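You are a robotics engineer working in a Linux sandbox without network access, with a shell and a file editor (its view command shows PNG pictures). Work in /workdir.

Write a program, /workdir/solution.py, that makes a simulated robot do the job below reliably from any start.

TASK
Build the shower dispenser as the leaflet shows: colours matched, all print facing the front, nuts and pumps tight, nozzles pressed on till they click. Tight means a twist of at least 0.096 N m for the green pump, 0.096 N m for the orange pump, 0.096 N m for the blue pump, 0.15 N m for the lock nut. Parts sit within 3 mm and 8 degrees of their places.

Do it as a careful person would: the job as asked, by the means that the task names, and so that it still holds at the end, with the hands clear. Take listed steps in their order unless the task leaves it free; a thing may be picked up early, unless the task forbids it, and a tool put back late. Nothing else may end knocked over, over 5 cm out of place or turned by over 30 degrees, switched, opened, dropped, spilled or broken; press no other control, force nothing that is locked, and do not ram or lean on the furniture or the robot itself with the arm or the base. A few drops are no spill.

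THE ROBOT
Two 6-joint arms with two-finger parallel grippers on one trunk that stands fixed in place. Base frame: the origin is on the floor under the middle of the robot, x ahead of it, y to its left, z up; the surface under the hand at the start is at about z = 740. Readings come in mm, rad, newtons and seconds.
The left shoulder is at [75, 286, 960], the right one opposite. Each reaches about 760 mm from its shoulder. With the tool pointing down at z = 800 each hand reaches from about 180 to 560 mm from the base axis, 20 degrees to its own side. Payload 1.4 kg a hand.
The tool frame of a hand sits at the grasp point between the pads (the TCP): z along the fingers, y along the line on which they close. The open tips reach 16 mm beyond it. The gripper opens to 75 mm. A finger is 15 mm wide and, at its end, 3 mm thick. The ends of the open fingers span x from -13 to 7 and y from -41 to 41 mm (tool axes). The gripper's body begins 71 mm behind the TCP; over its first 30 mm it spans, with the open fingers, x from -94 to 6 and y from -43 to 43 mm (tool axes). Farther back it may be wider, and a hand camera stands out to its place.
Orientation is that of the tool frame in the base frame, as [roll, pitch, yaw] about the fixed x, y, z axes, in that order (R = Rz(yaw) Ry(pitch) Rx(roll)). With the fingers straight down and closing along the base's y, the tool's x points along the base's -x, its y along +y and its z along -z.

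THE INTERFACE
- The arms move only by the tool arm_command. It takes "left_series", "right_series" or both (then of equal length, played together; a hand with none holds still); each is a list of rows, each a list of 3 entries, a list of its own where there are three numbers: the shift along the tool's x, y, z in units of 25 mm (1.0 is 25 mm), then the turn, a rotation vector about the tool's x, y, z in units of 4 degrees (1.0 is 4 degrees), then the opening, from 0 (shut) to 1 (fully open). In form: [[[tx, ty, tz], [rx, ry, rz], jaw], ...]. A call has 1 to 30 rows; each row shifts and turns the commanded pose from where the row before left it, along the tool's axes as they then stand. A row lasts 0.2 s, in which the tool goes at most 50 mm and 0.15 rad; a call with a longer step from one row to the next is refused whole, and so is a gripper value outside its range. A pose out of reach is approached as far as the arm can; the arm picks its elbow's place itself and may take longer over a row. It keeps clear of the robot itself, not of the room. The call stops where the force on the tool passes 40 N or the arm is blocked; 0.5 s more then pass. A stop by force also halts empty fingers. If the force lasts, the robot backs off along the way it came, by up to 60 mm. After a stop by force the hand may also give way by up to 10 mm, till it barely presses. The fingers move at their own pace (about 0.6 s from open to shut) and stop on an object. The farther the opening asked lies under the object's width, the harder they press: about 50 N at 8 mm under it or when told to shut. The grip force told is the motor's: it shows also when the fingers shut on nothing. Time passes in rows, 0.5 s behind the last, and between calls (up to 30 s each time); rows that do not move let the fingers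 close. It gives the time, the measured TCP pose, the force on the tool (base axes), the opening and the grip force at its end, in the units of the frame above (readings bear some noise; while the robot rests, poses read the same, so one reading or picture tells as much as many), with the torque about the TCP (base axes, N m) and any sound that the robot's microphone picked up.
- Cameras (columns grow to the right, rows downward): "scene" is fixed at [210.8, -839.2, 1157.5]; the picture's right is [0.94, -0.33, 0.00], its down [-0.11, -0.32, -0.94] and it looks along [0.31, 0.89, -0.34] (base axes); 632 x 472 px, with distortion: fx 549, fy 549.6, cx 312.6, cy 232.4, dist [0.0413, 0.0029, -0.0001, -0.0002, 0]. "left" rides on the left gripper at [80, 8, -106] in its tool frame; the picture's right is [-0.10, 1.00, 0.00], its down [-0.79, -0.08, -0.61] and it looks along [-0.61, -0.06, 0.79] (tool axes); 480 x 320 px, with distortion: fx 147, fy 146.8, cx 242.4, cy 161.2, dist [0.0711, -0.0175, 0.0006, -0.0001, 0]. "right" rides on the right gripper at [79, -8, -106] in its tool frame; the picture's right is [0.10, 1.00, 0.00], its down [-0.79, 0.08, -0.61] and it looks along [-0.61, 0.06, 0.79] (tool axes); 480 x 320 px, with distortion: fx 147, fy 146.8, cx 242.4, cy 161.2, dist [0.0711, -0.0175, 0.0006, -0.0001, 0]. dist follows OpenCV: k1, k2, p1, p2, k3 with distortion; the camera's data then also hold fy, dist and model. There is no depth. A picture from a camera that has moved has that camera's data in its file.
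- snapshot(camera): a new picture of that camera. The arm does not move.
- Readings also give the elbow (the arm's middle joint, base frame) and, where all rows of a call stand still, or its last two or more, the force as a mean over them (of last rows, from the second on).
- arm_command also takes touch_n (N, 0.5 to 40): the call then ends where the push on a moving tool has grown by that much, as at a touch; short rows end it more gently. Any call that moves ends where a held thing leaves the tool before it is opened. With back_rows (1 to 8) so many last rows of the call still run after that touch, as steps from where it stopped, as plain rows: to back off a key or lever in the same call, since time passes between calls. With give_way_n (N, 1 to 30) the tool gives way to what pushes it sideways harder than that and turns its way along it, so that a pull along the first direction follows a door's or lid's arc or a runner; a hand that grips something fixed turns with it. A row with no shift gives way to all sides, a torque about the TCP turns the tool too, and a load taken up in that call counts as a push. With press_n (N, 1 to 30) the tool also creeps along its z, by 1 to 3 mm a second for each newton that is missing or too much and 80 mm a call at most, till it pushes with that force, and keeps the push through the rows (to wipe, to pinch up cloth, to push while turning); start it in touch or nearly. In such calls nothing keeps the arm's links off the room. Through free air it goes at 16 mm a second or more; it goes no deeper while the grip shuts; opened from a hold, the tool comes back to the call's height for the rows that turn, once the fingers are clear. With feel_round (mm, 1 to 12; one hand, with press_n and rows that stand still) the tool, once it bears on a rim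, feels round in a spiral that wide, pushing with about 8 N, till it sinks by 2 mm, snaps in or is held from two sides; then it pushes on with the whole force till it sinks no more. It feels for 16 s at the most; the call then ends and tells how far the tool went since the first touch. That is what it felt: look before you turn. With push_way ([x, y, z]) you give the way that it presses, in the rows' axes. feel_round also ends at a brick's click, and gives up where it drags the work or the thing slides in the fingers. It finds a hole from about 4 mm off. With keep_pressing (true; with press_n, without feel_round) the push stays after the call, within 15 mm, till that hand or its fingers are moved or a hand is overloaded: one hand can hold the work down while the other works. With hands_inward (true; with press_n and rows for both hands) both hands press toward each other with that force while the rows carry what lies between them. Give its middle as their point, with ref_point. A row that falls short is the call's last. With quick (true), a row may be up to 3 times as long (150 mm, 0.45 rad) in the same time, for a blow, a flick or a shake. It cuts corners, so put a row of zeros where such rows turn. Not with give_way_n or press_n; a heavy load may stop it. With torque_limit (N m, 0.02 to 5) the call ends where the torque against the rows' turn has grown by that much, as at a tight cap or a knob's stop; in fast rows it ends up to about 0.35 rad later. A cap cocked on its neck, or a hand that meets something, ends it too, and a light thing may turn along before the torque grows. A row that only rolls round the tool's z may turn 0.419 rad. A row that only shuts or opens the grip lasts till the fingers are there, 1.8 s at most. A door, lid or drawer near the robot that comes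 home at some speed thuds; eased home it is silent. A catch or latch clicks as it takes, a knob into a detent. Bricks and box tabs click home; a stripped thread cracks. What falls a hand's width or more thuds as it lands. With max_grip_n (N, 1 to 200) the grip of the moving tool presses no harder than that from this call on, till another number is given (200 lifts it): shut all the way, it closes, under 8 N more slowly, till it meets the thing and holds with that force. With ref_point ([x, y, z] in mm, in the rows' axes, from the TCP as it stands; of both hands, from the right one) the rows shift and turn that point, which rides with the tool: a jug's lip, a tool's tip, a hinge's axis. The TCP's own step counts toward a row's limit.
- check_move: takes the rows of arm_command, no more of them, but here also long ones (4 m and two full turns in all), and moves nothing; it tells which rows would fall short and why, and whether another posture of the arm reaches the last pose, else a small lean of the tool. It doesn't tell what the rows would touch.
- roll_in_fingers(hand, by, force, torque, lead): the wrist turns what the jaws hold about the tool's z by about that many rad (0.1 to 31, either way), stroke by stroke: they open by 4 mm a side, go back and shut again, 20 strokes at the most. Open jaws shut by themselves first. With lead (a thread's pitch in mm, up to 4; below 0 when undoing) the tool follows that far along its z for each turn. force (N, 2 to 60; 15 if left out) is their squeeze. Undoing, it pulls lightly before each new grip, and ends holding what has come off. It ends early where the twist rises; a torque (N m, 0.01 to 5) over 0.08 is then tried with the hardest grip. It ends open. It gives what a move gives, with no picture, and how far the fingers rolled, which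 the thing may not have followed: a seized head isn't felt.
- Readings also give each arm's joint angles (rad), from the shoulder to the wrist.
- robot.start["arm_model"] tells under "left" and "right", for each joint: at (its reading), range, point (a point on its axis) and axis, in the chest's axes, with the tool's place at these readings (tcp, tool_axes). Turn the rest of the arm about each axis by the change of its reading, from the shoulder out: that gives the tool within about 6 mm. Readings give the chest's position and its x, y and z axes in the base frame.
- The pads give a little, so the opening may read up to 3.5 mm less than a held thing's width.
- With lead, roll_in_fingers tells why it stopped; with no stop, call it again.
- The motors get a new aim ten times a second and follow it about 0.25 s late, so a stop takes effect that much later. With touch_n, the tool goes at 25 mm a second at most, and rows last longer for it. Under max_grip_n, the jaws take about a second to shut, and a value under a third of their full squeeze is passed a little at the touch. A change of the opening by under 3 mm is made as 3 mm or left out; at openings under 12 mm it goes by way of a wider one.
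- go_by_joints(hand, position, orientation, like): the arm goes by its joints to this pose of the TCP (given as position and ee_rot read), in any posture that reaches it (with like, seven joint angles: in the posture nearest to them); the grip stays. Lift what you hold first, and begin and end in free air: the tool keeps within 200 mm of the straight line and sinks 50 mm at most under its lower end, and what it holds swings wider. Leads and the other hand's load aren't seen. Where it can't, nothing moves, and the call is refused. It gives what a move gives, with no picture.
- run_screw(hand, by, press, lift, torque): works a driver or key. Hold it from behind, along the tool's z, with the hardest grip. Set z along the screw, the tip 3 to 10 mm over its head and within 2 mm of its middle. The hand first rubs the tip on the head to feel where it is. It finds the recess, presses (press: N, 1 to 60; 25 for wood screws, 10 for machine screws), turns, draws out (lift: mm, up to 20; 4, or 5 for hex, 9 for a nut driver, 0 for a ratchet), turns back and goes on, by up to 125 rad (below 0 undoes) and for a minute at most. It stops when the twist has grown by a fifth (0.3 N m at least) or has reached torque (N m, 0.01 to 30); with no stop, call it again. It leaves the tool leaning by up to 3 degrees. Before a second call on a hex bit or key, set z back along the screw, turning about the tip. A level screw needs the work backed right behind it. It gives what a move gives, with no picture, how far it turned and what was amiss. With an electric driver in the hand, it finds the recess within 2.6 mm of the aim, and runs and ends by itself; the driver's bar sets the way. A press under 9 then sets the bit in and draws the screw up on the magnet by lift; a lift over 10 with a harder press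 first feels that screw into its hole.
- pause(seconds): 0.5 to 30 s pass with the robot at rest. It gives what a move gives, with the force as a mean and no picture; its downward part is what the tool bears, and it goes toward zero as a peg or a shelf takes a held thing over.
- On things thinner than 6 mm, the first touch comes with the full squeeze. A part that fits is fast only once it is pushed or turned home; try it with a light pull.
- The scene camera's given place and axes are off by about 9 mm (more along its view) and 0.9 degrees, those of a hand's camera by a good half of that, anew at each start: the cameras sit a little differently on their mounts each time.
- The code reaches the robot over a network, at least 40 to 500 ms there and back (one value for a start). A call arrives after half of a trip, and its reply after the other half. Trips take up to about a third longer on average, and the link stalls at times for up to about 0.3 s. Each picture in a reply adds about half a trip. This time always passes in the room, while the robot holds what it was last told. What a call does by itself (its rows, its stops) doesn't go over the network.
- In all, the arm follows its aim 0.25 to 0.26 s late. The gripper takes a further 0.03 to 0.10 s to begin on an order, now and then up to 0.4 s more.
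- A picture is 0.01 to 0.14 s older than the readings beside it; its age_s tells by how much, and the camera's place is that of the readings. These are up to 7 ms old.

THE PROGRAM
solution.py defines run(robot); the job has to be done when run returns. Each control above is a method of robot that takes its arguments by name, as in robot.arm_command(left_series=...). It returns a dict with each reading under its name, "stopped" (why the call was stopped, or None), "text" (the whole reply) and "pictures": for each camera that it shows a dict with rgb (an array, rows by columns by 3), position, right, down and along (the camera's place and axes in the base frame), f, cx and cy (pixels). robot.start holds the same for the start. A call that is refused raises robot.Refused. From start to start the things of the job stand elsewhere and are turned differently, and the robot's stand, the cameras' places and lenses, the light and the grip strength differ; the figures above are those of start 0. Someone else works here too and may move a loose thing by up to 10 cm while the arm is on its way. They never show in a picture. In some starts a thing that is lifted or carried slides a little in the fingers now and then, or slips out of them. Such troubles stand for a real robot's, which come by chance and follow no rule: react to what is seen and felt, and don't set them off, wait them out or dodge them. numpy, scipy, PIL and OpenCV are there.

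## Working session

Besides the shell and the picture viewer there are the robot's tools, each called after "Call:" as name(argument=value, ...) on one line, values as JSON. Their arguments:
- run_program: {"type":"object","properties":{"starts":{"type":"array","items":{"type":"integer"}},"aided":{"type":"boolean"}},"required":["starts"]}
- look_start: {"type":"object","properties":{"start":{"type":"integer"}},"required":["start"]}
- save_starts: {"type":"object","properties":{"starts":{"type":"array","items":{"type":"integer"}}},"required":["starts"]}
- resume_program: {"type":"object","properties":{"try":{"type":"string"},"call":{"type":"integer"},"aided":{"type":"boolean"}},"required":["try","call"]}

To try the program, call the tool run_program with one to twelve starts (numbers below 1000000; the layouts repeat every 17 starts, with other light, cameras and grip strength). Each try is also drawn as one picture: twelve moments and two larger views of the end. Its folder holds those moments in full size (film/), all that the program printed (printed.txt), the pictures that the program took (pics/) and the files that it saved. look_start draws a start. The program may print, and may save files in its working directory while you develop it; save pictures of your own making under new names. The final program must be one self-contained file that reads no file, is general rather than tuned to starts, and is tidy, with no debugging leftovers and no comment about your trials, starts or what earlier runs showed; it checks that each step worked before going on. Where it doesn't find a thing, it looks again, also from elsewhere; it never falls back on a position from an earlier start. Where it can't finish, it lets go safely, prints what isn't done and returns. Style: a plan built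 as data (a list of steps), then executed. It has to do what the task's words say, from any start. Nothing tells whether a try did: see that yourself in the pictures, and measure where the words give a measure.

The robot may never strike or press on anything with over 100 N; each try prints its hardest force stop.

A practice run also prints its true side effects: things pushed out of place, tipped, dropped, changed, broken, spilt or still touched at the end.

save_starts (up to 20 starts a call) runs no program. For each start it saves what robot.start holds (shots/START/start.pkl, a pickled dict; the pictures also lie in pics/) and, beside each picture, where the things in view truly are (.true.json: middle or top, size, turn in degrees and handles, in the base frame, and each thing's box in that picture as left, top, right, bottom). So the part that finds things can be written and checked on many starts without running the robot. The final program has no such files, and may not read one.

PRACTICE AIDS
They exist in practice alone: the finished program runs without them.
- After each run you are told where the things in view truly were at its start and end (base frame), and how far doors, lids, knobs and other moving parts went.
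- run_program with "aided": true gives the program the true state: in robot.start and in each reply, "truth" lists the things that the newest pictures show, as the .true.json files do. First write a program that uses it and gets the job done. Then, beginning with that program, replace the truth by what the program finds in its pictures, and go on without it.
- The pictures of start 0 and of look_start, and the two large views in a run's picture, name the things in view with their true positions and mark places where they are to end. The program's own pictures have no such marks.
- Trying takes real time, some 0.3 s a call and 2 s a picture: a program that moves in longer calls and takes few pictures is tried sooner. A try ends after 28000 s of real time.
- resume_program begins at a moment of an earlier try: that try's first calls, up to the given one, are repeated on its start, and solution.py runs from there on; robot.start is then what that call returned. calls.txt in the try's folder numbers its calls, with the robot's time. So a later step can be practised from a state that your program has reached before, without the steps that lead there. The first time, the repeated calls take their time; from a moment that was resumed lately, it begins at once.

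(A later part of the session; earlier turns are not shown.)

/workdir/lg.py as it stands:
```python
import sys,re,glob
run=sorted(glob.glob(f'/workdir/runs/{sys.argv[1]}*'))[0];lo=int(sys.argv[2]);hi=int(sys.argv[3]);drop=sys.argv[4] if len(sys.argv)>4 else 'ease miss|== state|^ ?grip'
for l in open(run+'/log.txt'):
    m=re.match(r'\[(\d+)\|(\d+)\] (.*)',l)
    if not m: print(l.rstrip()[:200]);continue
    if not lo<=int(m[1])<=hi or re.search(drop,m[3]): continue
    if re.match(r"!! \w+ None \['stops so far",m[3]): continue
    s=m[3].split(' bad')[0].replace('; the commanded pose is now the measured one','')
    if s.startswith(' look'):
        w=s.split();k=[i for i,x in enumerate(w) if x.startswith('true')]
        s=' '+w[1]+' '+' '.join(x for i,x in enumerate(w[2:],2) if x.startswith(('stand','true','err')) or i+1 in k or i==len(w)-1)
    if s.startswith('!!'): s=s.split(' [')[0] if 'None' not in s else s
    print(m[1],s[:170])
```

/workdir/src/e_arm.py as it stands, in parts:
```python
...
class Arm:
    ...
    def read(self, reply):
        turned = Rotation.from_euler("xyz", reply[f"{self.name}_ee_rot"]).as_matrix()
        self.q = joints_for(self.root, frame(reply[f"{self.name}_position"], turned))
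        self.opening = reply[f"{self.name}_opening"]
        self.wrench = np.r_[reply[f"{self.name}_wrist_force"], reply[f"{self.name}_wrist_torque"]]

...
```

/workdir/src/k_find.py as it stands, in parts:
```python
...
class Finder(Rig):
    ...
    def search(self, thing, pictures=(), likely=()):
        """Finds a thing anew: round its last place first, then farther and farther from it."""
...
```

Call:
run_program(starts=[1072,1073,1075,1076,1078,1079,1080,1081,1082,1083,1084,1086], aided=true)

```text
start 1072: the program ran to its end; ended at 3553 s after 1509 calls; force stops 0; side effects: none; picture: runs/035_start1072/film.png
truly, at the start (base frame, mm): dispenser stand middle [417.0, -165.0, 806.0], turned -76.0 degrees; green flask middle [554.0, -209.0, 805.0], turned 7.0 degrees; green nameplate middle [350.0, 55.0, 758.0], turned -90.0 degrees; orange flask middle [240.0, 94.0, 805.0], turned 19.0 degrees; orange nameplate middle [350.0, 205.0, 758.0], turned -90.0 degrees; blue flask middle [527.0, 4.0, 805.0], turned -170.0 degrees; blue nameplate middle [350.0, 130.0, 758.0], turned -90.0 degrees; lock bar middle [275.0, -150.0, 753.0], turned -90.0 degrees; green pump middle [505.0, -475.0, 817.0], turned -90.0 degrees; green nozzle middle [304.0, -366.0, 749.0], turned -94.0 degrees; orange pump middle [505.0, -365.0, 817.0], turned -90.0 degrees; orange nozzle middle [387.0, -435.0, 749.0], turned -98.0 degrees; blue pump middle [505.0, -420.0, 817.0], turned -90.0 degrees; blue nozzle middle [384.0, -343.0, 749.0], turned -86.0 degrees; lock nut middle [283.0, -305.0, 748.0], turned -117.0 degrees; lock nut middle [230.0, -377.0, 748.0], turned -113.0 degrees
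truly, at the end (base frame, mm): dispenser stand middle [415.0, -166.0, 806.0], turned -77.0 degrees; green flask middle [408.0, -104.0, 811.0], turned -77.0 degrees; green nameplate middle [369.0, -114.0, 760.0], turned -77.0 degrees; orange flask middle [422.0, -165.0, 811.0], turned -77.0 degrees; orange nameplate middle [383.0, -174.0, 760.0], turned -77.0 degrees; blue flask middle [437.0, -225.0, 811.0], turned -77.0 degrees; blue nameplate middle [398.0, -234.0, 760.0], turned -77.0 degrees; lock bar middle [422.0, -164.0, 856.0], turned -77.0 degrees; green pump middle [408.0, -104.0, 831.0], turned -43.0 degrees; green nozzle middle [396.0, -107.0, 897.0], turned -76.0 degrees; orange pump middle [422.0, -165.0, 831.0], turned -60.0 degrees; orange nozzle middle [346.0, -290.0, 749.0], turned -121.0 degrees; blue pump middle [437.0, -225.0, 831.0], turned -68.0 degrees; blue nozzle middle [379.0, -363.0, 749.0], turned -89.0 degrees; lock nut middle [398.0, -61.0, 867.0], turned -87.0 degrees; lock nut middle [447.0, -267.0, 867.0], turned -21.0 degrees
green nozzle, attempt 1: the green nozzle did not go in
green nozzle, attempt 2: the green nozzle did not go in
orange nozzle, attempt 1: the orange nozzle did not go in
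orange nozzle, attempt 2: the orange nozzle did not go in
orange nozzle, attempt 3: the orange nozzle did not go in
blue nozzle, attempt 1: the blue nozzle did not go in
blue nozzle, attempt 2: the blue nozzle did not go in
blue nozzle, attempt 3: the fingers did not get round the blue nozzle
orange nozzle, attempt 4: the fingers did not get round the orange nozzle
orange nozzle, attempt 5: the fingers did not get round the orange nozzle
orange nozzle, attempt 6: the fingers did not get round the orange nozzle
gave up

start 1073: the program ran to its end; ended at 1727 s after 755 calls; force stops 0; side effects: none; picture: runs/035_start1073/film.png
truly, at the start (base frame, mm): dispenser stand middle [479.0, 7.0, 806.0], turned 77.0 degrees; green flask middle [640.0, 275.0, 805.0], turned 37.0 degrees; green nameplate middle [400.0, 205.0, 758.0], turned -90.0 degrees; orange flask middle [615.0, 142.0, 805.0], turned -66.0 degrees; orange nameplate middle [400.0, 355.0, 758.0], turned -90.0 degrees; blue flask middle [590.0, -113.0, 805.0], turned -97.0 degrees; blue nameplate middle [400.0, 280.0, 758.0], turned -90.0 degrees; lock bar middle [327.0, 3.0, 753.0], turned -91.0 degrees; green pump middle [555.0, -325.0, 817.0], turned -90.0 degrees; green nozzle middle [387.0, -165.0, 749.0], turned 71.0 degrees; orange pump middle [555.0, -215.0, 817.0], turned -90.0 degrees; orange nozzle middle [450.0, -278.0, 749.0], turned -59.0 degrees; blue pump middle [555.0, -270.0, 817.0], turned -90.0 degrees; blue nozzle middle [463.0, -212.0, 749.0], turned -101.0 degrees; lock nut middle [314.0, -186.0, 748.0], turned -124.0 degrees; lock nut middle [391.0, -321.0, 748.0], turned -95.0 degrees
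truly, at the end (base frame, mm): dispenser stand middle [454.0, 5.0, 806.0], turned -88.0 degrees; green flask middle [460.0, 67.0, 811.0], turned -89.0 degrees; green nameplate middle [419.0, 66.0, 760.0], turned -88.0 degrees; orange flask middle [462.0, 6.0, 811.0], turned -89.0 degrees; orange nameplate middle [421.0, 4.0, 760.0], turned -88.0 degrees; blue flask middle [465.0, -57.0, 811.0], turned -88.0 degrees; blue nameplate middle [423.0, -58.0, 760.0], turned -88.0 degrees; lock bar middle [462.0, 5.0, 856.0], turned -88.0 degrees; green pump middle [460.0, 67.0, 831.0], turned -36.0 degrees; green nozzle middle [448.0, 67.0, 897.0], turned -86.0 degrees; orange pump middle [462.0, 6.0, 831.0], turned -63.0 degrees; orange nozzle middle [450.0, 5.0, 897.0], turned -88.0 degrees; blue pump middle [465.0, -57.0, 831.0], turned -55.0 degrees; blue nozzle middle [453.0, -57.0, 897.0], turned -90.0 degrees; lock nut middle [466.0, -100.0, 867.0], turned -135.0 degrees; lock nut middle [458.0, 112.0, 867.0], turned -36.0 degrees
stand, attempt 1: the stand slipped out of the fingers
left 0

start 1075: the program ran to its end; ended at 1876 s after 792 calls; force stops 0; side effects: none; picture: runs/035_start1075/film.png
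truly, at the start (base frame, mm): dispenser stand middle [471.0, -92.0, 806.0], turned -2.0 degrees; green flask middle [560.0, 220.0, 805.0], turned -104.0 degrees; green nameplate middle [350.0, 55.0, 758.0], turned -90.0 degrees; orange flask middle [279.0, 198.0, 805.0], turned 135.0 degrees; orange nameplate middle [350.0, 205.0, 758.0], turned -90.0 degrees; blue flask middle [409.0, -203.0, 805.0], turned -149.0 degrees; blue nameplate middle [350.0, 130.0, 758.0], turned -90.0 degrees; lock bar middle [275.0, -150.0, 753.0], turned -90.0 degrees; green pump middle [505.0, -475.0, 817.0], turned -90.0 degrees; green nozzle middle [340.0, -417.0, 749.0], turned 162.0 degrees; orange pump middle [505.0, -365.0, 817.0], turned -90.0 degrees; orange nozzle middle [416.0, -473.0, 749.0], turned 62.0 degrees; blue pump middle [505.0, -420.0, 817.0], turned -90.0 degrees; blue nozzle middle [521.0, -245.0, 749.0], turned -108.0 degrees; lock nut middle [424.0, -303.0, 748.0], turned 143.0 degrees; lock nut middle [471.0, -298.0, 748.0], turned -70.0 degrees
truly, at the end (base frame, mm): dispenser stand middle [431.0, -6.0, 806.0], turned -92.0 degrees; green flask middle [442.0, 56.0, 811.0], turned -92.0 degrees; green nameplate middle [400.0, 57.0, 760.0], turned -91.0 degrees; orange flask middle [440.0, -6.0, 811.0], turned -93.0 degrees; orange nameplate middle [399.0, -5.0, 760.0], turned -92.0 degrees; blue flask middle [438.0, -68.0, 811.0], turned -93.0 degrees; blue nameplate middle [397.0, -67.0, 760.0], turned -91.0 degrees; lock bar middle [439.0, -6.0, 856.0], turned -92.0 degrees; green pump middle [442.0, 56.0, 831.0], turned -29.0 degrees; green nozzle middle [430.0, 55.0, 898.0], turned -88.0 degrees; orange pump middle [440.0, -6.0, 831.0], turned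 -34.0 degrees; orange nozzle middle [428.0, -6.0, 898.0], turned -90.0 degrees; blue pump middle [438.0, -68.0, 831.0], turned -49.0 degrees; lock nut middle [436.0, -112.0, 867.0], turned 162.0 degrees; lock nut middle [443.0, 100.0, 867.0], turned -33.0 degrees
left 0

start 1076: the program ran to its end; ended at 2058 s after 926 calls; force stops 1, the hardest at 40 N; side effects: none; picture: runs/035_start1076/film.png
truly, at the start (base frame, mm): dispenser stand middle [534.0, -89.0, 806.0], turned 177.0 degrees; green flask middle [270.0, 159.0, 805.0], turned -9.0 degrees; green nameplate middle [400.0, 155.0, 758.0], turned -90.0 degrees; orange flask middle [605.0, 214.0, 805.0], turned -17.0 degrees; orange nameplate middle [400.0, 305.0, 758.0], turned -90.0 degrees; blue flask middle [351.0, 400.0, 805.0], turned -31.0 degrees; blue nameplate middle [400.0, 230.0, 758.0], turned -90.0 degrees; lock bar middle [325.0, -50.0, 753.0], turned -90.0 degrees; green pump middle [555.0, -375.0, 817.0], turned -90.0 degrees; green nozzle middle [463.0, -325.0, 749.0], turned -109.0 degrees; orange pump middle [555.0, -265.0, 817.0], turned -90.0 degrees; orange nozzle middle [387.0, -380.0, 749.0], turned -105.0 degrees; blue pump middle [555.0, -320.0, 817.0], turned -90.0 degrees; blue nozzle middle [339.0, -210.0, 749.0], turned -105.0 degrees; lock nut middle [409.0, -227.0, 748.0], turned -84.0 degrees; lock nut middle [472.0, -215.0, 748.0], turned 133.0 degrees
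truly, at the end (base frame, mm): dispenser stand middle [445.0, -46.0, 806.0], turned -94.0 degrees; green flask middle [457.0, 15.0, 811.0], turned -94.0 degrees; green nameplate middle [416.0, 19.0, 760.0], turned -94.0 degrees; orange flask middle [454.0, -46.0, 811.0], turned -94.0 degrees; orange nameplate middle [412.0, -43.0, 760.0], turned -94.0 degrees; blue flask middle [449.0, -108.0, 811.0], turned -95.0 degrees; blue nameplate middle [408.0, -105.0, 760.0], turned -94.0 degrees; lock bar middle [453.0, -47.0, 856.0], turned -94.0 degrees; green pump middle [457.0, 15.0, 831.0], turned -32.0 degrees; green nozzle middle [446.0, 16.0, 898.0], turned -94.0 degrees; orange pump middle [454.0, -46.0, 831.0], turned -67.0 degrees; orange nozzle middle [442.0, -45.0, 898.0], turned -93.0 degrees; blue pump middle [449.0, -108.0, 831.0], turned -43.0 degrees; blue nozzle middle [438.0, -106.0, 897.0], turned -98.0 degrees; lock nut middle [461.0, 60.0, 867.0], turned -43.0 degrees; lock nut middle [446.0, -152.0, 867.0], turned 126.0 degrees
green flask, attempt 1: the green flask did not go in
green flask, attempt 2: the arm was stopped: stopped in row 15 (left hand): the force on the tool passed its limit at 40 N (the readings are from after the stop); the commanded pose is now the measured one
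green nameplate, attempt 1: the green nameplate did not go all the way down
orange nozzle, attempt 1: the orange nozzle did not go in
left 0

start 1078: the program ran to its end; ended at 2816 s after 1275 calls; force stops 0; side effects: none; picture: runs/035_start1078/film.png
truly, at the start (base frame, mm): dispenser stand middle [442.0, -193.0, 806.0], turned 160.0 degrees; green flask middle [413.0, -30.0, 805.0], turned 80.0 degrees; green nameplate middle [350.0, 55.0, 758.0], turned -90.0 degrees; orange flask middle [347.0, -24.0, 805.0], turned -88.0 degrees; orange nameplate middle [350.0, 205.0, 758.0], turned -90.0 degrees; blue flask middle [282.0, 288.0, 805.0], turned -175.0 degrees; blue nameplate middle [350.0, 130.0, 758.0], turned -90.0 degrees; lock bar middle [275.0, -150.0, 753.0], turned -90.0 degrees; green pump middle [505.0, -475.0, 817.0], turned -90.0 degrees; green nozzle middle [450.0, -310.0, 749.0], turned -70.0 degrees; orange pump middle [505.0, -365.0, 817.0], turned -90.0 degrees; orange nozzle middle [331.0, -504.0, 749.0], turned 42.0 degrees; blue pump middle [505.0, -420.0, 817.0], turned -90.0 degrees; blue nozzle middle [382.0, -336.0, 749.0], turned -62.0 degrees; lock nut middle [261.0, -327.0, 748.0], turned -75.0 degrees; lock nut middle [215.0, -363.0, 748.0], turned -71.0 degrees
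truly, at the end (base frame, mm): dispenser stand middle [466.0, -123.0, 806.0], turned -95.0 degrees; green flask middle [480.0, -62.0, 811.0], turned -95.0 degrees; orange flask middle [474.0, -124.0, 811.0], turned -96.0 degrees; orange nameplate middle [433.0, -120.0, 760.0], turned -94.0 degrees; blue flask middle [469.0, -186.0, 811.0], turned -95.0 degrees; blue nameplate middle [429.0, -182.0, 760.0], turned -95.0 degrees; lock bar middle [475.0, -125.0, 856.0], turned -95.0 degrees; green pump middle [480.0, -62.0, 831.0], turned -43.0 degrees; green nozzle middle [468.0, -61.0, 898.0], turned -95.0 degrees; orange pump middle [474.0, -124.0, 831.0], turned -63.0 degrees; orange nozzle middle [463.0, -122.0, 898.0], turned -97.0 degrees; blue pump middle [469.0, -186.0, 831.0], turned -84.0 degrees; blue nozzle middle [457.0, -184.0, 897.0], turned -96.0 degrees; lock nut middle [465.0, -229.0, 867.0], turned -16.0 degrees
orange nozzle, attempt 1: the orange nozzle did not go in
orange nozzle, attempt 2: the orange nozzle did not go in
blue nozzle, attempt 1: the blue nozzle did not go in
blue nozzle, attempt 2: the blue nozzle did not go in
left 0

start 1079: the program ran to its end; ended at 5012 s after 2047 calls; force stops 0; side effects: none; picture: runs/035_start1079/film.png
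truly, at the start (base frame, mm): dispenser stand middle [574.0, 77.0, 806.0], turned 62.0 degrees; green flask middle [750.0, 352.0, 805.0], turned 162.0 degrees; green nameplate middle [450.0, 255.0, 758.0], turned -90.0 degrees; orange flask middle [333.0, 388.0, 805.0], turned -90.0 degrees; orange nameplate middle [450.0, 405.0, 758.0], turned -90.0 degrees; blue flask middle [594.0, 324.0, 805.0], turned 173.0 degrees; blue nameplate middle [450.0, 330.0, 758.0], turned -90.0 degrees; lock bar middle [375.0, 50.0, 753.0], turned -90.0 degrees; green pump middle [605.0, -275.0, 817.0], turned -90.0 degrees; green nozzle middle [450.0, -206.0, 749.0], turned -20.0 degrees; orange pump middle [605.0, -165.0, 817.0], turned -90.0 degrees; orange nozzle middle [511.0, -282.0, 749.0], turned -94.0 degrees; blue pump middle [605.0, -220.0, 817.0], turned -90.0 degrees; blue nozzle middle [438.0, -102.0, 749.0], turned -86.0 degrees; lock nut middle [447.0, -42.0, 748.0], turned -59.0 degrees; lock nut middle [338.0, -185.0, 748.0], turned -2.0 degrees
truly, at the end (base frame, mm): dispenser stand middle [479.0, 70.0, 806.0], turned -90.0 degrees; green flask middle [487.0, 132.0, 811.0], turned -90.0 degrees; orange flask middle [486.0, 71.0, 811.0], turned -90.0 degrees; blue flask middle [486.0, 8.0, 811.0], turned -91.0 degrees; blue nameplate middle [445.0, 8.0, 760.0], turned -90.0 degrees; lock bar middle [486.0, 70.0, 856.0], turned -90.0 degrees; green pump middle [487.0, 132.0, 831.0], turned -46.0 degrees; green nozzle middle [475.0, 132.0, 897.0], turned -90.0 degrees; orange pump middle [486.0, 71.0, 831.0], turned -57.0 degrees; orange nozzle middle [308.0, 161.0, 749.0], turned -85.0 degrees; blue pump middle [486.0, 8.0, 831.0], turned -74.0 degrees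; blue nozzle middle [475.0, -231.0, 753.0], turned 85.0 degrees; lock nut middle [488.0, 176.0, 867.0], turned -99.0 degrees; lock nut middle [486.0, -36.0, 867.0], turned 12.0 degrees; leaflet middle [806.0, 57.0, 873.0], turned -87.0 degrees
green nozzle, attempt 1: the green nozzle did not go in
green nozzle, attempt 2: the green nozzle did not go in
orange nozzle, attempt 1: the orange nozzle did not go in
orange nozzle, attempt 2: the orange nozzle has swung in the fingers
orange nozzle, attempt 3: the orange nozzle did not go in
blue nozzle, attempt 1: the blue nozzle did not go in
blue nozzle, attempt 2: the blue nozzle did not go in
blue nozzle, attempt 3: the blue nozzle has swung in the fingers
orange nozzle, attempt 4: the orange nozzle has swung in the fingers
orange nozzle, attempt 5: the orange nozzle has swung in the fingers
orange nozzle, attempt 6: the orange nozzle did not go in
gave up

start 1080: the program ran to its end; ended at 4673 s after 1874 calls; force stops 0; side effects: hk nozzle green is still touched; picture: runs/035_start1080/film.png
truly, at the start (base frame, mm): dispenser stand middle [453.0, 64.0, 806.0], turned 14.0 degrees; green flask middle [448.0, 256.0, 805.0], turned -45.0 degrees; green nameplate middle [350.0, 255.0, 758.0], turned -90.0 degrees; orange flask middle [358.0, 512.0, 805.0], turned 177.0 degrees; orange nameplate middle [350.0, 405.0, 758.0], turned -90.0 degrees; blue flask middle [505.0, 461.0, 805.0], turned 103.0 degrees; blue nameplate middle [350.0, 330.0, 758.0], turned -90.0 degrees; lock bar middle [275.0, 50.0, 753.0], turned -90.0 degrees; green pump middle [505.0, -275.0, 817.0], turned -90.0 degrees; green nozzle middle [338.0, -246.0, 749.0], turned -103.0 degrees; orange pump middle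 [505.0, -165.0, 817.0], turned -90.0 degrees; orange nozzle middle [404.0, -293.0, 749.0], turned -126.0 degrees; blue pump middle [505.0, -220.0, 817.0], turned -90.0 degrees; blue nozzle middle [526.0, -49.0, 749.0], turned -12.0 degrees; lock nut middle [374.0, -91.0, 748.0], turned -105.0 degrees; lock nut middle [360.0, -155.0, 748.0], turned -123.0 degrees
truly, at the end (base frame, mm): dispenser stand middle [445.0, 68.0, 806.0], turned -89.0 degrees; green flask middle [451.0, 130.0, 814.0], turned -90.0 degrees; green nameplate middle [411.0, 130.0, 760.0], turned -89.0 degrees; orange flask middle [453.0, 68.0, 811.0], turned -90.0 degrees; orange nameplate middle [412.0, 67.0, 760.0], turned -90.0 degrees; blue flask middle [454.0, 6.0, 811.0], turned -89.0 degrees; blue nameplate middle [413.0, 5.0, 760.0], turned -89.0 degrees; lock bar middle [452.0, 67.0, 856.0], turned -89.0 degrees; green pump middle [451.0, 130.0, 834.0], turned -53.0 degrees; green nozzle middle [439.0, 130.0, 905.0], turned -91.0 degrees; orange pump middle [453.0, 68.0, 831.0], turned -67.0 degrees; orange nozzle middle [441.0, 66.0, 898.0], turned -82.0 degrees; blue pump middle [454.0, 6.0, 831.0], turned -74.0 degrees; blue nozzle middle [442.0, 6.0, 898.0], turned -91.0 degrees; lock nut middle [451.0, 174.0, 867.0], turned -78.0 degrees; lock nut middle [454.0, -38.0, 867.0], turned -139.0 degrees
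green nameplate, attempt 1: the green nameplate did not go in
green nameplate, attempt 2: the green nameplate did not go in
orange nameplate, attempt 1: the orange nameplate did not go all the way down
green nozzle, attempt 1: the green nozzle did not go in
green nozzle, attempt 2: the green nozzle did not go in
green nozzle, attempt 3: the green nozzle did not go in
orange nozzle, attempt 1: the orange nozzle did not go in
green nozzle, attempt 4: the green nozzle did not go in
green nozzle, attempt 5: the green nozzle did not go in
green nozzle, attempt 6: the green nozzle did not go in
green nozzle, attempt 7: the green nozzle did not go in
gave up

start 1081: the program ran to its end; ended at 2730 s after 1249 calls; force stops 0; side effects: none; picture: runs/035_start1081/film.png
truly, at the start (base frame, mm): dispenser stand middle [554.0, -16.0, 806.0], turned -126.0 degrees; green flask middle [483.0, 263.0, 805.0], turned -114.0 degrees; green nameplate middle [400.0, 155.0, 758.0], turned -90.0 degrees; orange flask middle [527.0, 372.0, 805.0], turned -82.0 degrees; orange nameplate middle [400.0, 305.0, 758.0], turned -90.0 degrees; blue flask middle [494.0, 169.0, 805.0], turned 179.0 degrees; blue nameplate middle [400.0, 230.0, 758.0], turned -90.0 degrees; lock bar middle [325.0, -50.0, 753.0], turned -90.0 degrees; green pump middle [555.0, -375.0, 817.0], turned -90.0 degrees; green nozzle middle [384.0, -342.0, 749.0], turned -66.0 degrees; orange pump middle [555.0, -265.0, 817.0], turned -90.0 degrees; orange nozzle middle [467.0, -313.0, 749.0], turned 128.0 degrees; blue pump middle [555.0, -320.0, 817.0], turned -90.0 degrees; blue nozzle middle [458.0, -204.0, 749.0], turned -88.0 degrees; lock nut middle [511.0, -172.0, 748.0],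 turned -95.0 degrees; lock nut middle [368.0, -238.0, 748.0], turned -97.0 degrees
truly, at the end (base frame, mm): dispenser stand middle [418.0, -49.0, 806.0], turned -97.0 degrees; green flask middle [434.0, 12.0, 811.0], turned -98.0 degrees; green nameplate middle [392.0, 16.0, 760.0], turned -97.0 degrees; orange flask middle [426.0, -50.0, 811.0], turned -98.0 degrees; orange nameplate middle [385.0, -45.0, 760.0], turned -97.0 degrees; blue flask middle [418.0, -112.0, 811.0], turned -98.0 degrees; blue nameplate middle [377.0, -106.0, 760.0], turned -97.0 degrees; lock bar middle [425.0, -50.0, 856.0], turned -97.0 degrees; green pump middle [434.0, 12.0, 831.0], turned -43.0 degrees; green nozzle middle [422.0, 14.0, 898.0], turned -100.0 degrees; orange pump middle [426.0, -50.0, 831.0], turned -75.0 degrees; orange nozzle middle [414.0, -48.0, 898.0], turned -99.0 degrees; blue pump middle [418.0, -112.0, 831.0], turned -62.0 degrees; blue nozzle middle [407.0, -109.0, 897.0], turned -99.0 degrees; lock nut middle [439.0, 55.0, 867.0], turned -162.0 degrees; lock nut middle [413.0, -155.0, 867.0], turned -49.0 degrees
orange nameplate, attempt 1: the fingers did not close on the orange nameplate
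orange nozzle, attempt 1: the orange nozzle did not go in
orange nozzle, attempt 2: the orange nozzle did not go in
blue nozzle, attempt 1: the fingers did not get round the blue nozzle
blue nozzle, attempt 2: the fingers did not get round the blue nozzle
blue nozzle, attempt 3: the fingers did not get round the blue nozzle
blue nozzle, attempt 4: the blue nozzle did not go in
blue nozzle, attempt 5: the blue nozzle did not go in
left 0

start 1082: the program ran to its end; ended at 2528 s after 1123 calls; force stops 0; side effects: none; picture: runs/035_start1082/film.png
truly, at the start (base frame, mm): dispenser stand middle [439.0, -151.0, 806.0], turned 165.0 degrees; green flask middle [458.0, 4.0, 805.0], turned 28.0 degrees; green nameplate middle [300.0, 105.0, 758.0], turned -90.0 degrees; orange flask middle [559.0, 324.0, 805.0], turned -73.0 degrees; orange nameplate middle [300.0, 255.0, 758.0], turned -90.0 degrees; blue flask middle [419.0, 123.0, 805.0], turned 85.0 degrees; blue nameplate middle [300.0, 180.0, 758.0], turned -90.0 degrees; lock bar middle [225.0, -100.0, 753.0], turned -90.0 degrees; green pump middle [455.0, -425.0, 817.0], turned -90.0 degrees; green nozzle middle [370.0, -369.0, 749.0], turned -88.0 degrees; orange pump middle [455.0, -315.0, 817.0], turned -90.0 degrees; orange nozzle middle [365.0, -465.0, 749.0], turned -106.0 degrees; blue pump middle [455.0, -370.0, 817.0], turned -90.0 degrees; blue nozzle middle [322.0, -291.0, 749.0], turned -162.0 degrees; lock nut middle [255.0, -278.0, 748.0], turned -64.0 degrees; lock nut middle [300.0, -363.0, 748.0], turned -110.0 degrees
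truly, at the end (base frame, mm): dispenser stand middle [416.0, -87.0, 806.0], turned -94.0 degrees; green flask middle [429.0, -27.0, 811.0], turned -94.0 degrees; green nameplate middle [388.0, -24.0, 760.0], turned -93.0 degrees; orange flask middle [425.0, -88.0, 811.0], turned -95.0 degrees; orange nameplate middle [383.0, -85.0, 760.0], turned -93.0 degrees; blue flask middle [420.0, -150.0, 811.0], turned -95.0 degrees; blue nameplate middle [379.0, -147.0, 760.0], turned -95.0 degrees; lock bar middle [424.0, -89.0, 856.0], turned -94.0 degrees; green pump middle [429.0, -27.0, 831.0], turned -48.0 degrees; green nozzle middle [417.0, -27.0, 897.0], turned -88.0 degrees; orange pump middle [425.0, -88.0, 831.0], turned -57.0 degrees; orange nozzle middle [413.0, -88.0, 898.0], turned -90.0 degrees; blue nozzle middle [408.0, -148.0, 897.0], turned -98.0 degrees; lock nut middle [432.0, 18.0, 867.0], turned -78.0 degrees
orange nozzle, attempt 1: the orange nozzle did not go in
orange nozzle, attempt 2: the orange nozzle did not go in
blue nozzle, attempt 1: the blue nozzle did not go in
left 0

start 1083: the program ran to its end; ended at 2753 s after 1248 calls; force stops 0; side effects: none; picture: runs/035_start1083/film.png
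truly, at the start (base frame, mm): dispenser stand middle [579.0, -64.0, 806.0], turned -162.0 degrees; green flask middle [591.0, 248.0, 805.0], turned -73.0 degrees; green nameplate middle [450.0, 155.0, 758.0], turned -90.0 degrees; orange flask middle [371.0, 211.0, 805.0], turned 8.0 degrees; orange nameplate middle [450.0, 305.0, 758.0], turned -90.0 degrees; blue flask middle [361.0, 119.0, 805.0], turned 134.0 degrees; blue nameplate middle [450.0, 230.0, 758.0], turned -90.0 degrees; lock bar middle [375.0, -50.0, 753.0], turned -90.0 degrees; green pump middle [605.0, -375.0, 817.0], turned -90.0 degrees; green nozzle middle [426.0, -310.0, 749.0], turned -114.0 degrees; orange pump middle [605.0, -265.0, 817.0], turned -90.0 degrees; orange nozzle middle [516.0, -341.0, 749.0], turned -117.0 degrees; blue pump middle [605.0, -320.0, 817.0], turned -90.0 degrees; blue nozzle middle [498.0, -280.0, 749.0], turned -107.0 degrees; lock nut middle [473.0, -215.0, 748.0], turned -160.0 degrees; lock nut middle [441.0, -373.0, 748.0], turned -103.0 degrees
truly, at the end (base frame, mm): dispenser stand middle [460.0, -93.0, 806.0], turned -88.0 degrees; green flask middle [465.0, -31.0, 811.0], turned -88.0 degrees; green nameplate middle [425.0, -33.0, 760.0], turned -88.0 degrees; orange flask middle [468.0, -93.0, 811.0], turned -89.0 degrees; orange nameplate middle [427.0, -94.0, 760.0], turned -88.0 degrees; blue flask middle [470.0, -154.0, 811.0], turned -89.0 degrees; blue nameplate middle [429.0, -157.0, 760.0], turned -88.0 degrees; lock bar middle [468.0, -92.0, 856.0], turned -88.0 degrees; green pump middle [465.0, -31.0, 831.0], turned -52.0 degrees; green nozzle middle [454.0, -31.0, 898.0], turned -90.0 degrees; orange pump middle [468.0, -93.0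, 831.0], turned -73.0 degrees; orange nozzle middle [456.0, -93.0, 897.0], turned -88.0 degrees; blue pump middle [470.0, -154.0, 831.0], turned -90.0 degrees; blue nozzle middle [458.0, -154.0, 898.0], turned -90.0 degrees; lock nut middle [464.0, 13.0, 867.0], turned -126.0 degrees; lock nut middle [471.0, -199.0, 867.0], turned -51.0 degrees
orange nozzle, attempt 1: the orange nozzle did not go in
orange nozzle, attempt 2: the orange nozzle did not go in
orange nozzle, attempt 3: the arm was stopped: stopped in row 9 (right hand): the arm was blocked; the commanded pose is now the measured one
blue nozzle, attempt 1: the stand is not where it was
orange nozzle, attempt 4: the orange nozzle did not go in
left 0

start 1084: the program ran to its end; ended at 2935 s after 1255 calls; force stops 0; side effects: none; picture: runs/035_start1084/film.png
truly, at the start (base frame, mm): dispenser stand middle [469.0, -44.0, 806.0], turned 90.0 degrees; green flask middle [404.0, 150.0, 805.0], turned -48.0 degrees; green nameplate middle [300.0, 105.0, 758.0], turned -90.0 degrees; orange flask middle [232.0, 195.0, 805.0], turned 136.0 degrees; orange nameplate middle [300.0, 255.0, 758.0], turned -90.0 degrees; blue flask middle [335.0, -192.0, 805.0], turned -111.0 degrees; blue nameplate middle [300.0, 180.0, 758.0], turned -90.0 degrees; lock bar middle [225.0, -100.0, 753.0], turned -90.0 degrees; green pump middle [455.0, -425.0, 817.0], turned -90.0 degrees; green nozzle middle [345.0, -365.0, 749.0], turned -62.0 degrees; orange pump middle [455.0, -315.0, 817.0], turned -90.0 degrees; orange nozzle middle [256.0, -459.0, 749.0], turned -94.0 degrees; blue pump middle [455.0, -370.0, 817.0], turned -90.0 degrees; blue nozzle middle [394.0, -259.0, 749.0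], turned -57.0 degrees; lock nut middle [292.0, -312.0, 748.0], turned 132.0 degrees; lock nut middle [229.0, -271.0, 748.0], turned -122.0 degrees
truly, at the end (base frame, mm): dispenser stand middle [456.0, -35.0, 806.0], turned -90.0 degrees; green flask middle [465.0, 26.0, 811.0], turned -91.0 degrees; green nameplate middle [424.0, 26.0, 760.0], turned -90.0 degrees; orange flask middle [465.0, -35.0, 811.0], turned -91.0 degrees; orange nameplate middle [423.0, -35.0, 760.0], turned -90.0 degrees; blue flask middle [464.0, -97.0, 811.0], turned -91.0 degrees; blue nameplate middle [424.0, -97.0, 760.0], turned -90.0 degrees; lock bar middle [464.0, -36.0, 856.0], turned -90.0 degrees; green pump middle [465.0, 26.0, 831.0], turned -21.0 degrees; green nozzle middle [453.0, 26.0, 898.0], turned -88.0 degrees; orange pump middle [465.0, -35.0, 831.0], turned -60.0 degrees; orange nozzle middle [453.0, -36.0, 898.0], turned -88.0 degrees; blue pump middle [464.0, -97.0, 831.0], turned -48.0 degrees; blue nozzle middle [452.0, -98.0, 897.0], turned -87.0 degrees; lock nut middle [464.0, -141.0, 867.0], turned 159.0 degrees; lock nut middle [465.0, 71.0, 867.0], turned -74.0 degrees
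stand, attempt 1: the fingers did not get round the stand
stand, attempt 2: the stand slipped out of the fingers
orange nozzle, attempt 1: the orange nozzle did not go in
orange nozzle, attempt 2: the orange nozzle did not go in
blue nozzle, attempt 1: the blue nozzle did not go in
left 0

start 1086: the program ran to its end; ended at 4121 s after 1858 calls; force stops 0; side effects: hk nozzle green is still touched; picture: runs/035_start1086/film.png
truly, at the start (base frame, mm): dispenser stand middle [503.0, -16.0, 806.0], turned -87.0 degrees; green flask middle [277.0, 215.0, 782.0], turned 146.0 degrees; green nameplate middle [300.0, 83.0, 758.0], turned -90.0 degrees; orange flask middle [373.0, 123.0, 805.0], turned 75.0 degrees; orange nameplate middle [302.0, 254.0, 758.0], turned -90.0 degrees; blue flask middle [354.0, -172.0, 805.0], turned 13.0 degrees; blue nameplate middle [302.0, 154.0, 758.0], turned -90.0 degrees; lock bar middle [225.0, -100.0, 753.0], turned -90.0 degrees; green pump middle [455.0, -425.0, 817.0], turned -90.0 degrees; green nozzle middle [346.0, -382.0, 749.0], turned -71.0 degrees; orange pump middle [455.0, -315.0, 817.0], turned -90.0 degrees; orange nozzle middle [280.0, -465.0, 749.0], turned -106.0 degrees; blue pump middle [455.0, -370.0, 817.0], turned -90.0 degrees; blue nozzle middle [319.0, -238.0, 749.0], turned -63.0 degrees; lock nut middle [283.0, -286.0, 748.0], turned -98.0 degrees; lock nut middle [244.0, -416.0, 748.0], turned 82.0 degrees
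truly, at the end (base frame, mm): dispenser stand middle [451.0, -35.0, 806.0], turned -82.0 degrees; green flask middle [450.0, 27.0, 811.0], turned -81.0 degrees; green nameplate middle [410.0, 21.0, 760.0], turned -82.0 degrees; orange flask middle [459.0, -35.0, 811.0], turned -82.0 degrees; orange nameplate middle [417.0, -40.0, 760.0], turned -82.0 degrees; blue flask middle [467.0, -96.0, 811.0], turned -82.0 degrees; blue nameplate middle [426.0, -101.0, 760.0], turned -82.0 degrees; lock bar middle [458.0, -34.0, 856.0], turned -82.0 degrees; green pump middle [450.0, 27.0, 831.0], turned -29.0 degrees; green nozzle middle [455.0, 13.0, 932.0], turned -86.0 degrees; orange pump middle [459.0, -35.0, 831.0], turned -29.0 degrees; orange nozzle middle [302.0, -153.0, 749.0], turned -60.0 degrees; blue pump middle [467.0, -96.0, 831.0], turned -37.0 degrees; blue nozzle middle [379.0, -180.0, 749.0], turned -91.0 degrees; lock nut middle [444.0, 71.0, 867.0], turned -121.0 degrees; lock nut middle [473.0, -139.0, 867.0], turned 167.0 degrees
green flask, attempt 1: the fingers did not get round the green flask
green nozzle, attempt 1: the right arm cannot reach that far
green nozzle, attempt 2: the green nozzle did not go in
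green nozzle, attempt 3: the green nozzle did not go in
orange nozzle, attempt 1: the orange nozzle did not go in
orange nozzle, attempt 2: the right arm cannot reach that far
orange nozzle, attempt 3: the orange nozzle did not go in
blue nozzle, attempt 1: the blue nozzle did not go in
blue nozzle, attempt 2: the blue nozzle did not go in
blue nozzle, attempt 3: the blue nozzle did not go in
green nozzle, attempt 4: the green nozzle did not go in
gave up
```

```bash
cd /workdir && cat > pl.py <<'E'
import glob,re,sys
import numpy as np
rows=[]
for f in sorted(glob.glob(f'runs/{sys.argv[1]}*/log.txt')):
    L=open(f).read().split('\n');gs=[];part=None
    for i,l in enumerate(L):
        if 'STEP' in l: part=l.split('STEP ')[1]
        m=re.search(r'grope (\d+) at (\S+)',l)
        if m: gs.append(np.array(eval(m[2])))
        m=re.match(r'\[(\d+)\|\d+\]  play (\S+) true(\S+?)y(\S+)t(\d+) err(\S+)',l)
        if m:
            t=np.array(eval(m[3]));x0={'g':-62,'o':0,'b':62,'f':-106,'s':106}[part[0]]
            if 'nut' in part: off=t-[np.sign(t[0])*106,8,134.5]
            else:
                y=float(m[4])*np.pi/180;off=t-[x0+11.8*np.sin(y),8-11.8*np.cos(y),164.8]
            rows.append((f[14:18],int(m[1]),part,float(m[2]),off,gs[-4:],int(m[5]),'OFFSET' in ' '.join(L[i-4:i])))
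if __name__=='__main__':
  for kind in ('nut','nozzle'):
    R=[r for r in rows if kind in r[2]]
    print(kind,len(R))
    on=[r for r in R if np.hypot(*r[4][:2])<2.6 and r[4][2]<1.6];off=[r for r in R if not any(r is x for x in on)]
    print(' on ',np.histogram([r[3] for r in on],np.arange(0,26,1))[0])
    print(' off',np.histogram([r[3] for r in off],np.arange(0,26,1))[0])
E
python3 pl.py 035; python3 lg.py 035_start1072 520 600 '== state|ease miss' | cut -c1-120 | head -70
```

```text
nut 32
 on  [ 0  0  7 15  4  0  0  0  0  0  0  0  0  0  0  0  0  0  0  0  0  0  0  0
  0]
 off [0 0 0 0 0 0 0 0 0 1 0 0 0 0 0 1 2 2 0 0 0 0 0 0 0]
nozzle 794
 on  [  0   0   0   0   0   5  15 365 185   1   1   2   0   0   0   0   1   1
   0   3   0   0   0   0   0]
 off [ 0  0  0  0  0  0  2  5  8  4  3  5  5 11  5 13 11 18 37 36 38  7  3  1
  2]
520  grope 4 at [-1,0.6,127.5] miss [0.3,-0.1,1] [-0.2,-0.5,-0.1]
521  play 8.3 true[-62.2,-4,162]y-2t3 err[0,0.7,0]
521  feel_on False [-0,-1.3,-0] -6.5
524  r stand:.80 gnoz:.62 true[-60.2,-4.6,180]y-3t3 err[0,1,0.1]
526  grope 1 at [1.7,0.2,129.7] miss [0.4,0.2,-2.8] [-0.6,0,-0.2]
527  grope 25 at [1.8,0.2,128.3] miss [0.5,0.2,0.1] [0,0.2,-0.1]
528  grope 7 at [4.1,1.3,128.1] miss [-7.7,1.1,1.3] [0.4,1.5,0.4]
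529  grope 7 at [-4.3,1,128.1] miss [3.9,0.8,1.3] [0.2,-0.5,-0.1]
530  grope 4 at [0.8,1.7,127.7] miss [1,0.5,1] [-0.1,-0.1,0]
531  play 8.4 true[-62.2,-4,162]y-2t3 err[2,1.7,0.1]
532  grope 25 at [0.5,0.1,128] miss [-0.8,0.1,-0.2] [-0.1,0.3,-0]
533  grope 7 at [3.9,2.1,128] miss [-6.6,2,1.5] [0.3,1.2,0.3]
534  grope 7 at [-4.4,0.4,127.4] miss [5.1,0.3,0.9] [-0.2,-0.9,-0.1]
535  grope 4 at [0,1.1,127.2] miss [0.3,-0.1,0.9] [-0.3,-0.3,0.1]
536  play 8.3 true[-62.2,-4,162]y-2t3 err[1.1,1.2,-0.3]
536  feel_on False [1.3,0,0] -6.8
539  r stand:.78 gnoz:.63 true[-63.6,-5.7,175]y-3t2 err[0.9,0.8,0.2]
541  r stand:.80 gnoz:.68 true[-64.1,-3.5,182]y-3t3 err[0.8,0.6,-0.3]
543  r stand:.82 gnoz:.65 true[-64.1,-3.5,180]y-3t3 err[1.1,0.7,0.4]
545  grope 1 at [-2.1,-1.2,131] miss [-0.8,-1.2,-1.5] [-0.6,0,-0]
546  grope 25 at [0.7,0.4,128.6] miss [2,0.4,-0.9] [-0.3,0.1,-0.3]
547  grope 7 at [2.6,1.9,128.1] miss [-8,1.5,1] [-0,1.7,0.3]
548  grope 7 at [-5.1,0.6,128.5] miss [4.3,0.1,1.4] [0.4,-0.3,-0.3]
549  grope 4 at [0.4,2,127.7] miss [1.6,0.8,0.9] [0.1,0.1,0.1]
550  play 7.7 true[-61.9,-3.1,163]y-3t3 err[1.3,1,-0.8]
551  grope 25 at [-1.3,0.4,127.5] miss [0,0.4,-2] [-0.1,0.1,-0.2]
552  grope 7 at [2.5,1.3,127.7] miss [-6.2,1,1.8] [0,1.1,0]
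553  grope 7 at [-5.3,0.4,127.4] miss [6,0,1.4] [0.1,-0.7,-0.2]
554  grope 4 at [0.4,1.5,127.2] miss [1.8,0.6,1.1] [-0.3,-0.3,-0]
555  play 7.8 true[-62.2,-4,162]y-3t2 err[1.5,1.5,-0.2]
555  feel_on False [-1.3,-0,-0] -6.8
556 TROUBLE green nozzle the green nozzle did not go in ['attempt', 'click_on', 'bring', 'insert', 'insert']
556 STEP green nozzle
559  r stand:.82 gnoz:.69 true[-62.4,-5,187]y-3t2 err[1.2,0.9,0.1]
559 insert green nozzle
561  r stand:.80 gnoz:.67 true[-61.9,-3.1,180]y-3t2 err[0.8,0.6,0.3]
563  r stand:.80 gnoz:.65 true[-61.9,-3.1,179]y-3t2 err[0.7,0.7,0.1]
565  r stand:.83 gnoz:.66 true[-61.2,-4.3,179]y-3t2 err[0.4,0.6,0.5]
567  grope 1 at [0.7,-0.9,131.3] miss [0.7,-0.9,-1.2] [-0.3,-0.1,-0.1]
568  grope 25 at [1.4,1,128.8] miss [1.4,1,-0.9] [-0.1,0,-0.1]
569  grope 7 at [3.8,1.6,128.7] miss [-7.6,0.6,1.3] [0.1,1.4,0.1]
570  grope 7 at [-3.8,0.8,127.8] miss [4.8,-0.3,0.4] [-0.3,-0.7,-0.3]
571  grope 4 at [0.5,1.8,127.4] miss [0.4,0.6,0.7] [-0.1,-0.1,-0.1]
572  play 7.6 true[-62.2,-4,162]y-3t4 err[1.6,1.8,0.1]
573  grope 25 at [-0.7,-0.2,128.2] miss [-0.7,-0.2,-1.5] [0,0.2,0.2]
574  grope 7 at [3.6,0.8,128] miss [-5.7,1,1.3] [0.1,0.8,-0.1]
575  grope 7 at [-4.3,-0.2,128.9] miss [6.4,-0,2.1] [0.1,-1,-0.1]
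576  grope 4 at [0,0.8,127.9] miss [0.4,0.6,1] [-0,-0.4,0.1]
577  play 7.8 true[-62.2,-4,162]y-2t4 err[1.2,0.7,0.5]
577  feel_on False [0,0,0] -6.1
580  r stand:.79 gnoz:.67 true[-63.1,-3.8,180]y-3t4 err[1.1,0.4,0.2]
582  r stand:.82 gnoz:.68 true[-63.1,-3.8,181]y-3t4 err[1.4,0.6,0.6]
584  r stand:.80 gnoz:.68 true[-61.2,-4.3,180]y-3t3 err[0.6,1,1.2]
586  grope 1 at [-0.3,1.2,130.7] miss [-0.3,1.2,-1.8] [-0.1,0.1,-0.1]
587  grope 25 at [-1,0.4,129.8] miss [-1,0.4,0.6] [-0.1,-0.2,-0]
588  grope 7 at [3.2,1.4,129.4] miss [-5.8,1,1.1] [0.1,1,0.2]
589  grope 7 at [-5,0.2,129.3] miss [6,-0.1,1.1] [-0.1,-1.3,-0.4]
590  grope 4 at [-1.1,0.9,128.6] miss [-0.2,0.1,0.8] [0.1,-0.4,0.1]
591  play 8.2 true[-63.1,-3.8,163]y-3t3 err[1,0.5,0.3]
592  grope 25 at [-1.3,1,128.2] miss [-1.3,1,-0.9] [-0.1,-0,0.1]
593  grope 7 at [3.2,1.9,128.4] miss [-5.5,0.8,1.6] [0.1,0.7,0.2]
594  grope 7 at [-5,0.1,128.6] miss [6.3,-0.9,1.9] [-0.2,-1.1,-0.3]
595  grope 4 at [-0.8,1.5,127.9] miss [0.1,0.5,0.9] [0,-0.3,-0]
596  play 8.2 true[-62.9,-2.8,162]y-3t3 err[1.1,0.2,0.6]
596  feel_on False [0,0,0] -6.1
599  r stand:.81 gnoz:.68 true[-63.8,-2.6,180]y-3t3 err[1.2,0.4,0.8]
```

```bash
cd /workdir && ls -l --time-style=full-iso runs/035_start10*/log.txt | awk '{print $7,$9}' | cut -c1-8,19-; python3 - <<'E'
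import sys;sys.argv=['x','035']
from pl import *
for r in rows:
    on=np.hypot(*r[4][:2])<2.6 and r[4][2]<1.6
    if (on and r[3]>9.2) or (not on and r[3]<13): print(r[0],r[1],r[2][:1]+r[2].split()[1][:3],'ON ' if on else 'off',r[3],r[4].round(1),'t',r[6],'x',[g[0] for g in np.round(r[5],1).tolist()],'z',[round(g[2]-r[5][0][2],1) for g in np.round(r[5],1).tolist()[1:]],'O'*r[7])
E
```

```text
14:54:11 runs/035_start1072/log.txt
11:28:34 runs/035_start1073/log.txt
11:52:51 runs/035_start1075/log.txt
12:00:54 runs/035_start1076/log.txt
13:37:43 runs/035_start1078/log.txt
16:47:40 runs/035_start1079/log.txt
16:07:29 runs/035_start1080/log.txt
13:28:49 runs/035_start1081/log.txt
13:08:08 runs/035_start1082/log.txt
13:19:01 runs/035_start1083/log.txt
13:46:13 runs/035_start1084/log.txt
15:20:49 runs/035_start1086/log.txt
1072 869 onoz off 7.8 [ 0.6 -3.5 -1.8] t 2 x [-0.2, 2.9, -4.8, 1.1] z [np.float64(0.2), np.float64(0.3), np.float64(0.0)] 
1072 960 onoz off 8.6 [-1.3 -3.  -0.8] t 4 x [-0.6, 3.2, -5.5, -1.1] z [np.float64(-0.2), np.float64(-0.3), np.float64(-0.9)] 
1072 1005 onoz off 8.0 [ 0.9 -2.5 -0.8] t 5 x [2.1, 3.1, -4.9, 0.7] z [np.float64(-0.4), np.float64(-0.5), np.float64(-1.0)] 
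1072 1021 onoz ON  11.8 [ 0.2 -1.3 -0.8] t 4 x [0.1, 6.7, -5.1, -0.3] z [np.float64(0.1), np.float64(-2.2), np.float64(-3.0)] 
1072 1059 onoz off 7.7 [ 0.4 -4.4 -0.8] t 4 x [1.2, 3.2, -4.6, -0.1] z [np.float64(-0.2), np.float64(0.0), np.float64(-0.3)] 
1072 1246 bnoz off 8.2 [ 1.3 -3.7 -0.8] t 3 x [0.8, 3.9, -4.2, -0.2] z [np.float64(0.2), np.float64(0.6), np.float64(0.2)] 
1072 1260 bnoz off 8.4 [ 0.3 -3.4  0.2] t 2 x [0.4, 3.8, -4.6, 1.1] z [np.float64(-0.3), np.float64(-0.4), np.float64(-0.7)] 
1072 1265 bnoz off 8.2 [ 1.5 -2.7 -0.8] t 2 x [1.5, 3.8, -4.4, 1.1] z [np.float64(-0.2), np.float64(-0.1), np.float64(-0.5)] 
1072 1302 bnoz off 8.5 [ 1.7 -2.7 -0.8] t 2 x [-1.1, 2.9, -5.6, 0.5] z [np.float64(0.4), np.float64(0.4), np.float64(0.5)] 
1076 754 onoz ON  19.1 [-1.1  0.8  1.2] t 1 x [1.3, 9.8, -9.3, 0.7] z [np.float64(1.8), np.float64(1.7), np.float64(-0.2)] 
1079 1315 onoz off 11.0 [ 15.8  10.8 -13.8] t 10 x [1.8, 12.8, 2.3, 10.3] z [np.float64(-7.6), np.float64(-2.9), np.float64(-7.6)] 
1079 1344 onoz off 12.0 [14.2  7.7 -5.8] t 11 x [3.0, 11.2, -0.8, 5.8] z [np.float64(-10.3), np.float64(-6.2), np.float64(-9.4)] 
1079 1349 onoz off 12.9 [12.2  9.7  3.2] t 13 x [1.8, 9.0, -3.8, 4.8] z [np.float64(-6.8), np.float64(0.3), np.float64(-0.7)] 
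1079 1490 bnoz off 7.1 [-0.2 16.8  8.2] t 58 x [-2.0, 0.4, -6.7, -2.8] z [np.float64(0.2), np.float64(0.0), np.float64(-0.3)] 
1079 1514 bnoz off 7.4 [-0.4 15.8  7.2] t 56 x [-0.8, 0.3, -7.0, -2.9] z [np.float64(0.1), np.float64(0.5), np.float64(-0.3)] 
1079 1696 onoz off 9.3 [14.   9.8  4.2] t 27 x [1.0, 10.3, 1.9, 7.2] z [np.float64(-9.8), np.float64(-0.9), np.float64(-3.1)] 
1079 1701 onoz off 10.1 [17.   3.8  2.2] t 28 x [0.9, 11.0, 6.7, 10.8] z [np.float64(-7.9), np.float64(-1.3), np.float64(-5.5)] 
1079 1713 onoz off 8.0 [1.8 5.8 4.2] t 30 x [-3.6, -2.1, -10.1, -6.5] z [np.float64(0.0), np.float64(-0.2), np.float64(-0.5)] 
1079 1718 onoz off 7.4 [1.6 5.8 4.2] t 30 x [-3.1, -2.1, -9.4, -5.7] z [np.float64(-0.1), np.float64(0.1), np.float64(-0.7)] 
1079 1746 onoz off 11.9 [ 9.  11.8 -6.8] t 4 x [0.7, 8.9, -3.0, 3.6] z [np.float64(-5.8), np.float64(-2.9), np.float64(-6.2)] 
1079 1766 onoz off 12.5 [6.2 7.8 4.2] t 19 x [-0.1, 7.1, -5.4, -0.5] z [np.float64(-5.1), np.float64(0.4), np.float64(-0.3)] 
1079 1821 onoz off 10.1 [ 17.2   7.8 -14.8] t 4 x [1.8, 11.9, 4.1, 10.3] z [np.float64(-7.7), np.float64(-4.3), np.float64(-7.9)] 
1079 1873 onoz off 9.2 [16.4  7.8 -5.8] t 15 x [1.9, 10.7, 1.5, 8.8] z [np.float64(-9.9), np.float64(-9.0), np.float64(-9.8)] 
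1079 1878 onoz off 8.6 [ 19.4   4.8 -11.8] t 15 x [3.1, 11.6, 6.0, 10.8] z [np.float64(-7.1), np.float64(-6.3), np.float64(-7.4)] 
1079 1894 onoz off 9.3 [15.4  7.8 -6.8] t 15 x [3.4, 11.2, 1.9, 6.8] z [np.float64(-13.7), np.float64(-7.4), np.float64(-9.4)] 
1079 1899 onoz off 12.0 [12.4 12.8 -7.8] t 16 x [3.0, 10.2, -1.8, 5.2] z [np.float64(-14.7), np.float64(-8.5), np.float64(-9.9)] 
1080 665 gnoz ON  17.7 [ 2.5 -0.2  0.2] t 1 x [3.9, 14.3, -3.4, 2.2] z [np.float64(-0.7), np.float64(-2.7), np.float64(-3.1)] O
1080 1268 bnoz off 6.4 [-1.9 -2.2 -1.8] t 2 x [-0.6, 3.5, -2.9, 0.3] z [np.float64(0.2), np.float64(0.1), np.float64(-0.2)] 
1082 563 gnoz off 6.8 [-0.   2.7 -1.8] t 1 x [-0.9, 3.4, -3.4, -0.2] z [np.float64(-0.2), np.float64(-0.3), np.float64(-0.6)] 
1083 344 fnut off 9.1 [14.9 -3.6 -6.5] t 1 x [-97.3, -88.1, -96.9, -93.9] z [np.float64(-1.1), np.float64(-1.8), np.float64(-1.5)] 
1083 765 onoz ON  11.4 [-0.  -1.2  1.2] t 1 x [1.6, 3.1, -8.3, -0.2] z [np.float64(0.2), np.float64(2.3), np.float64(1.1)] 
1083 845 onoz ON  10.6 [0.1 0.8 0.2] t 1 x [-0.2, 2.8, -7.8, -0.8] z [np.float64(0.1), np.float64(2.7), np.float64(0.1)] 
1083 989 onoz ON  9.5 [-0.2 -1.2  0.2] t 1 x [0.5, 1.2, -8.3, -2.2] z [np.float64(-2.4), np.float64(0.2), np.float64(-2.2)] 
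1086 630 gnoz off 11.4 [ 1.1 -1.2  2.2] t 1 x [0.9, 3.0, -8.4, -1.3] z [np.float64(-1.8), np.float64(1.7), np.float64(1.1)] 
1086 651 gnoz off 12.9 [-1.9 -4.1  2.2] t 1 x [-0.4, 2.8, -10.1, -2.3] z [np.float64(-0.5), np.float64(3.1), np.float64(2.9)] 
1086 693 gnoz off 11.4 [ 0.1 -4.1  2.2] t 1 x [1.2, 2.3, -9.1, -1.1] z [np.float64(0.0), np.float64(3.5), np.float64(3.5)] 
1086 698 gnoz ON  19.6 [ 0.9 -0.2  0.2] t 1 x [0.2, 10.8, -8.8, -0.5] z [np.float64(-0.2), np.float64(0.1), np.float64(-2.3)] 
1086 783 gnoz off 10.9 [ 0.3 -1.1  2.2] t 2 x [1.2, 2.9, -7.9, -0.6] z [np.float64(-0.1), np.float64(1.9), np.float64(0.4)] 
1086 804 gnoz ON  19.7 [0.6 1.9 1.2] t 5 x [0.7, 11.0, -8.6, -0.1] z [np.float64(-0.3), np.float64(0.5), np.float64(-2.1)] 
1086 846 gnoz off 11.2 [ 0.3 -0.1  2.2] t 5 x [0.9, 3.9, -7.3, 0.5] z [np.float64(0.5), np.float64(3.0), np.float64(1.3)] 
1086 1289 onoz off 9.6 [-0.9  1.8  2.2] t 5 x [1.2, 4.0, -5.6, -0.5] z [np.float64(0.0), np.float64(3.2), np.float64(3.3)] 
1086 1344 bnoz ON  16.2 [-0.8 -2.3  0.2] t 2 x [-0.3, 7.1, -9.1, 0.7] z [np.float64(-0.7), np.float64(-1.0), np.float64(-2.5)] O
```

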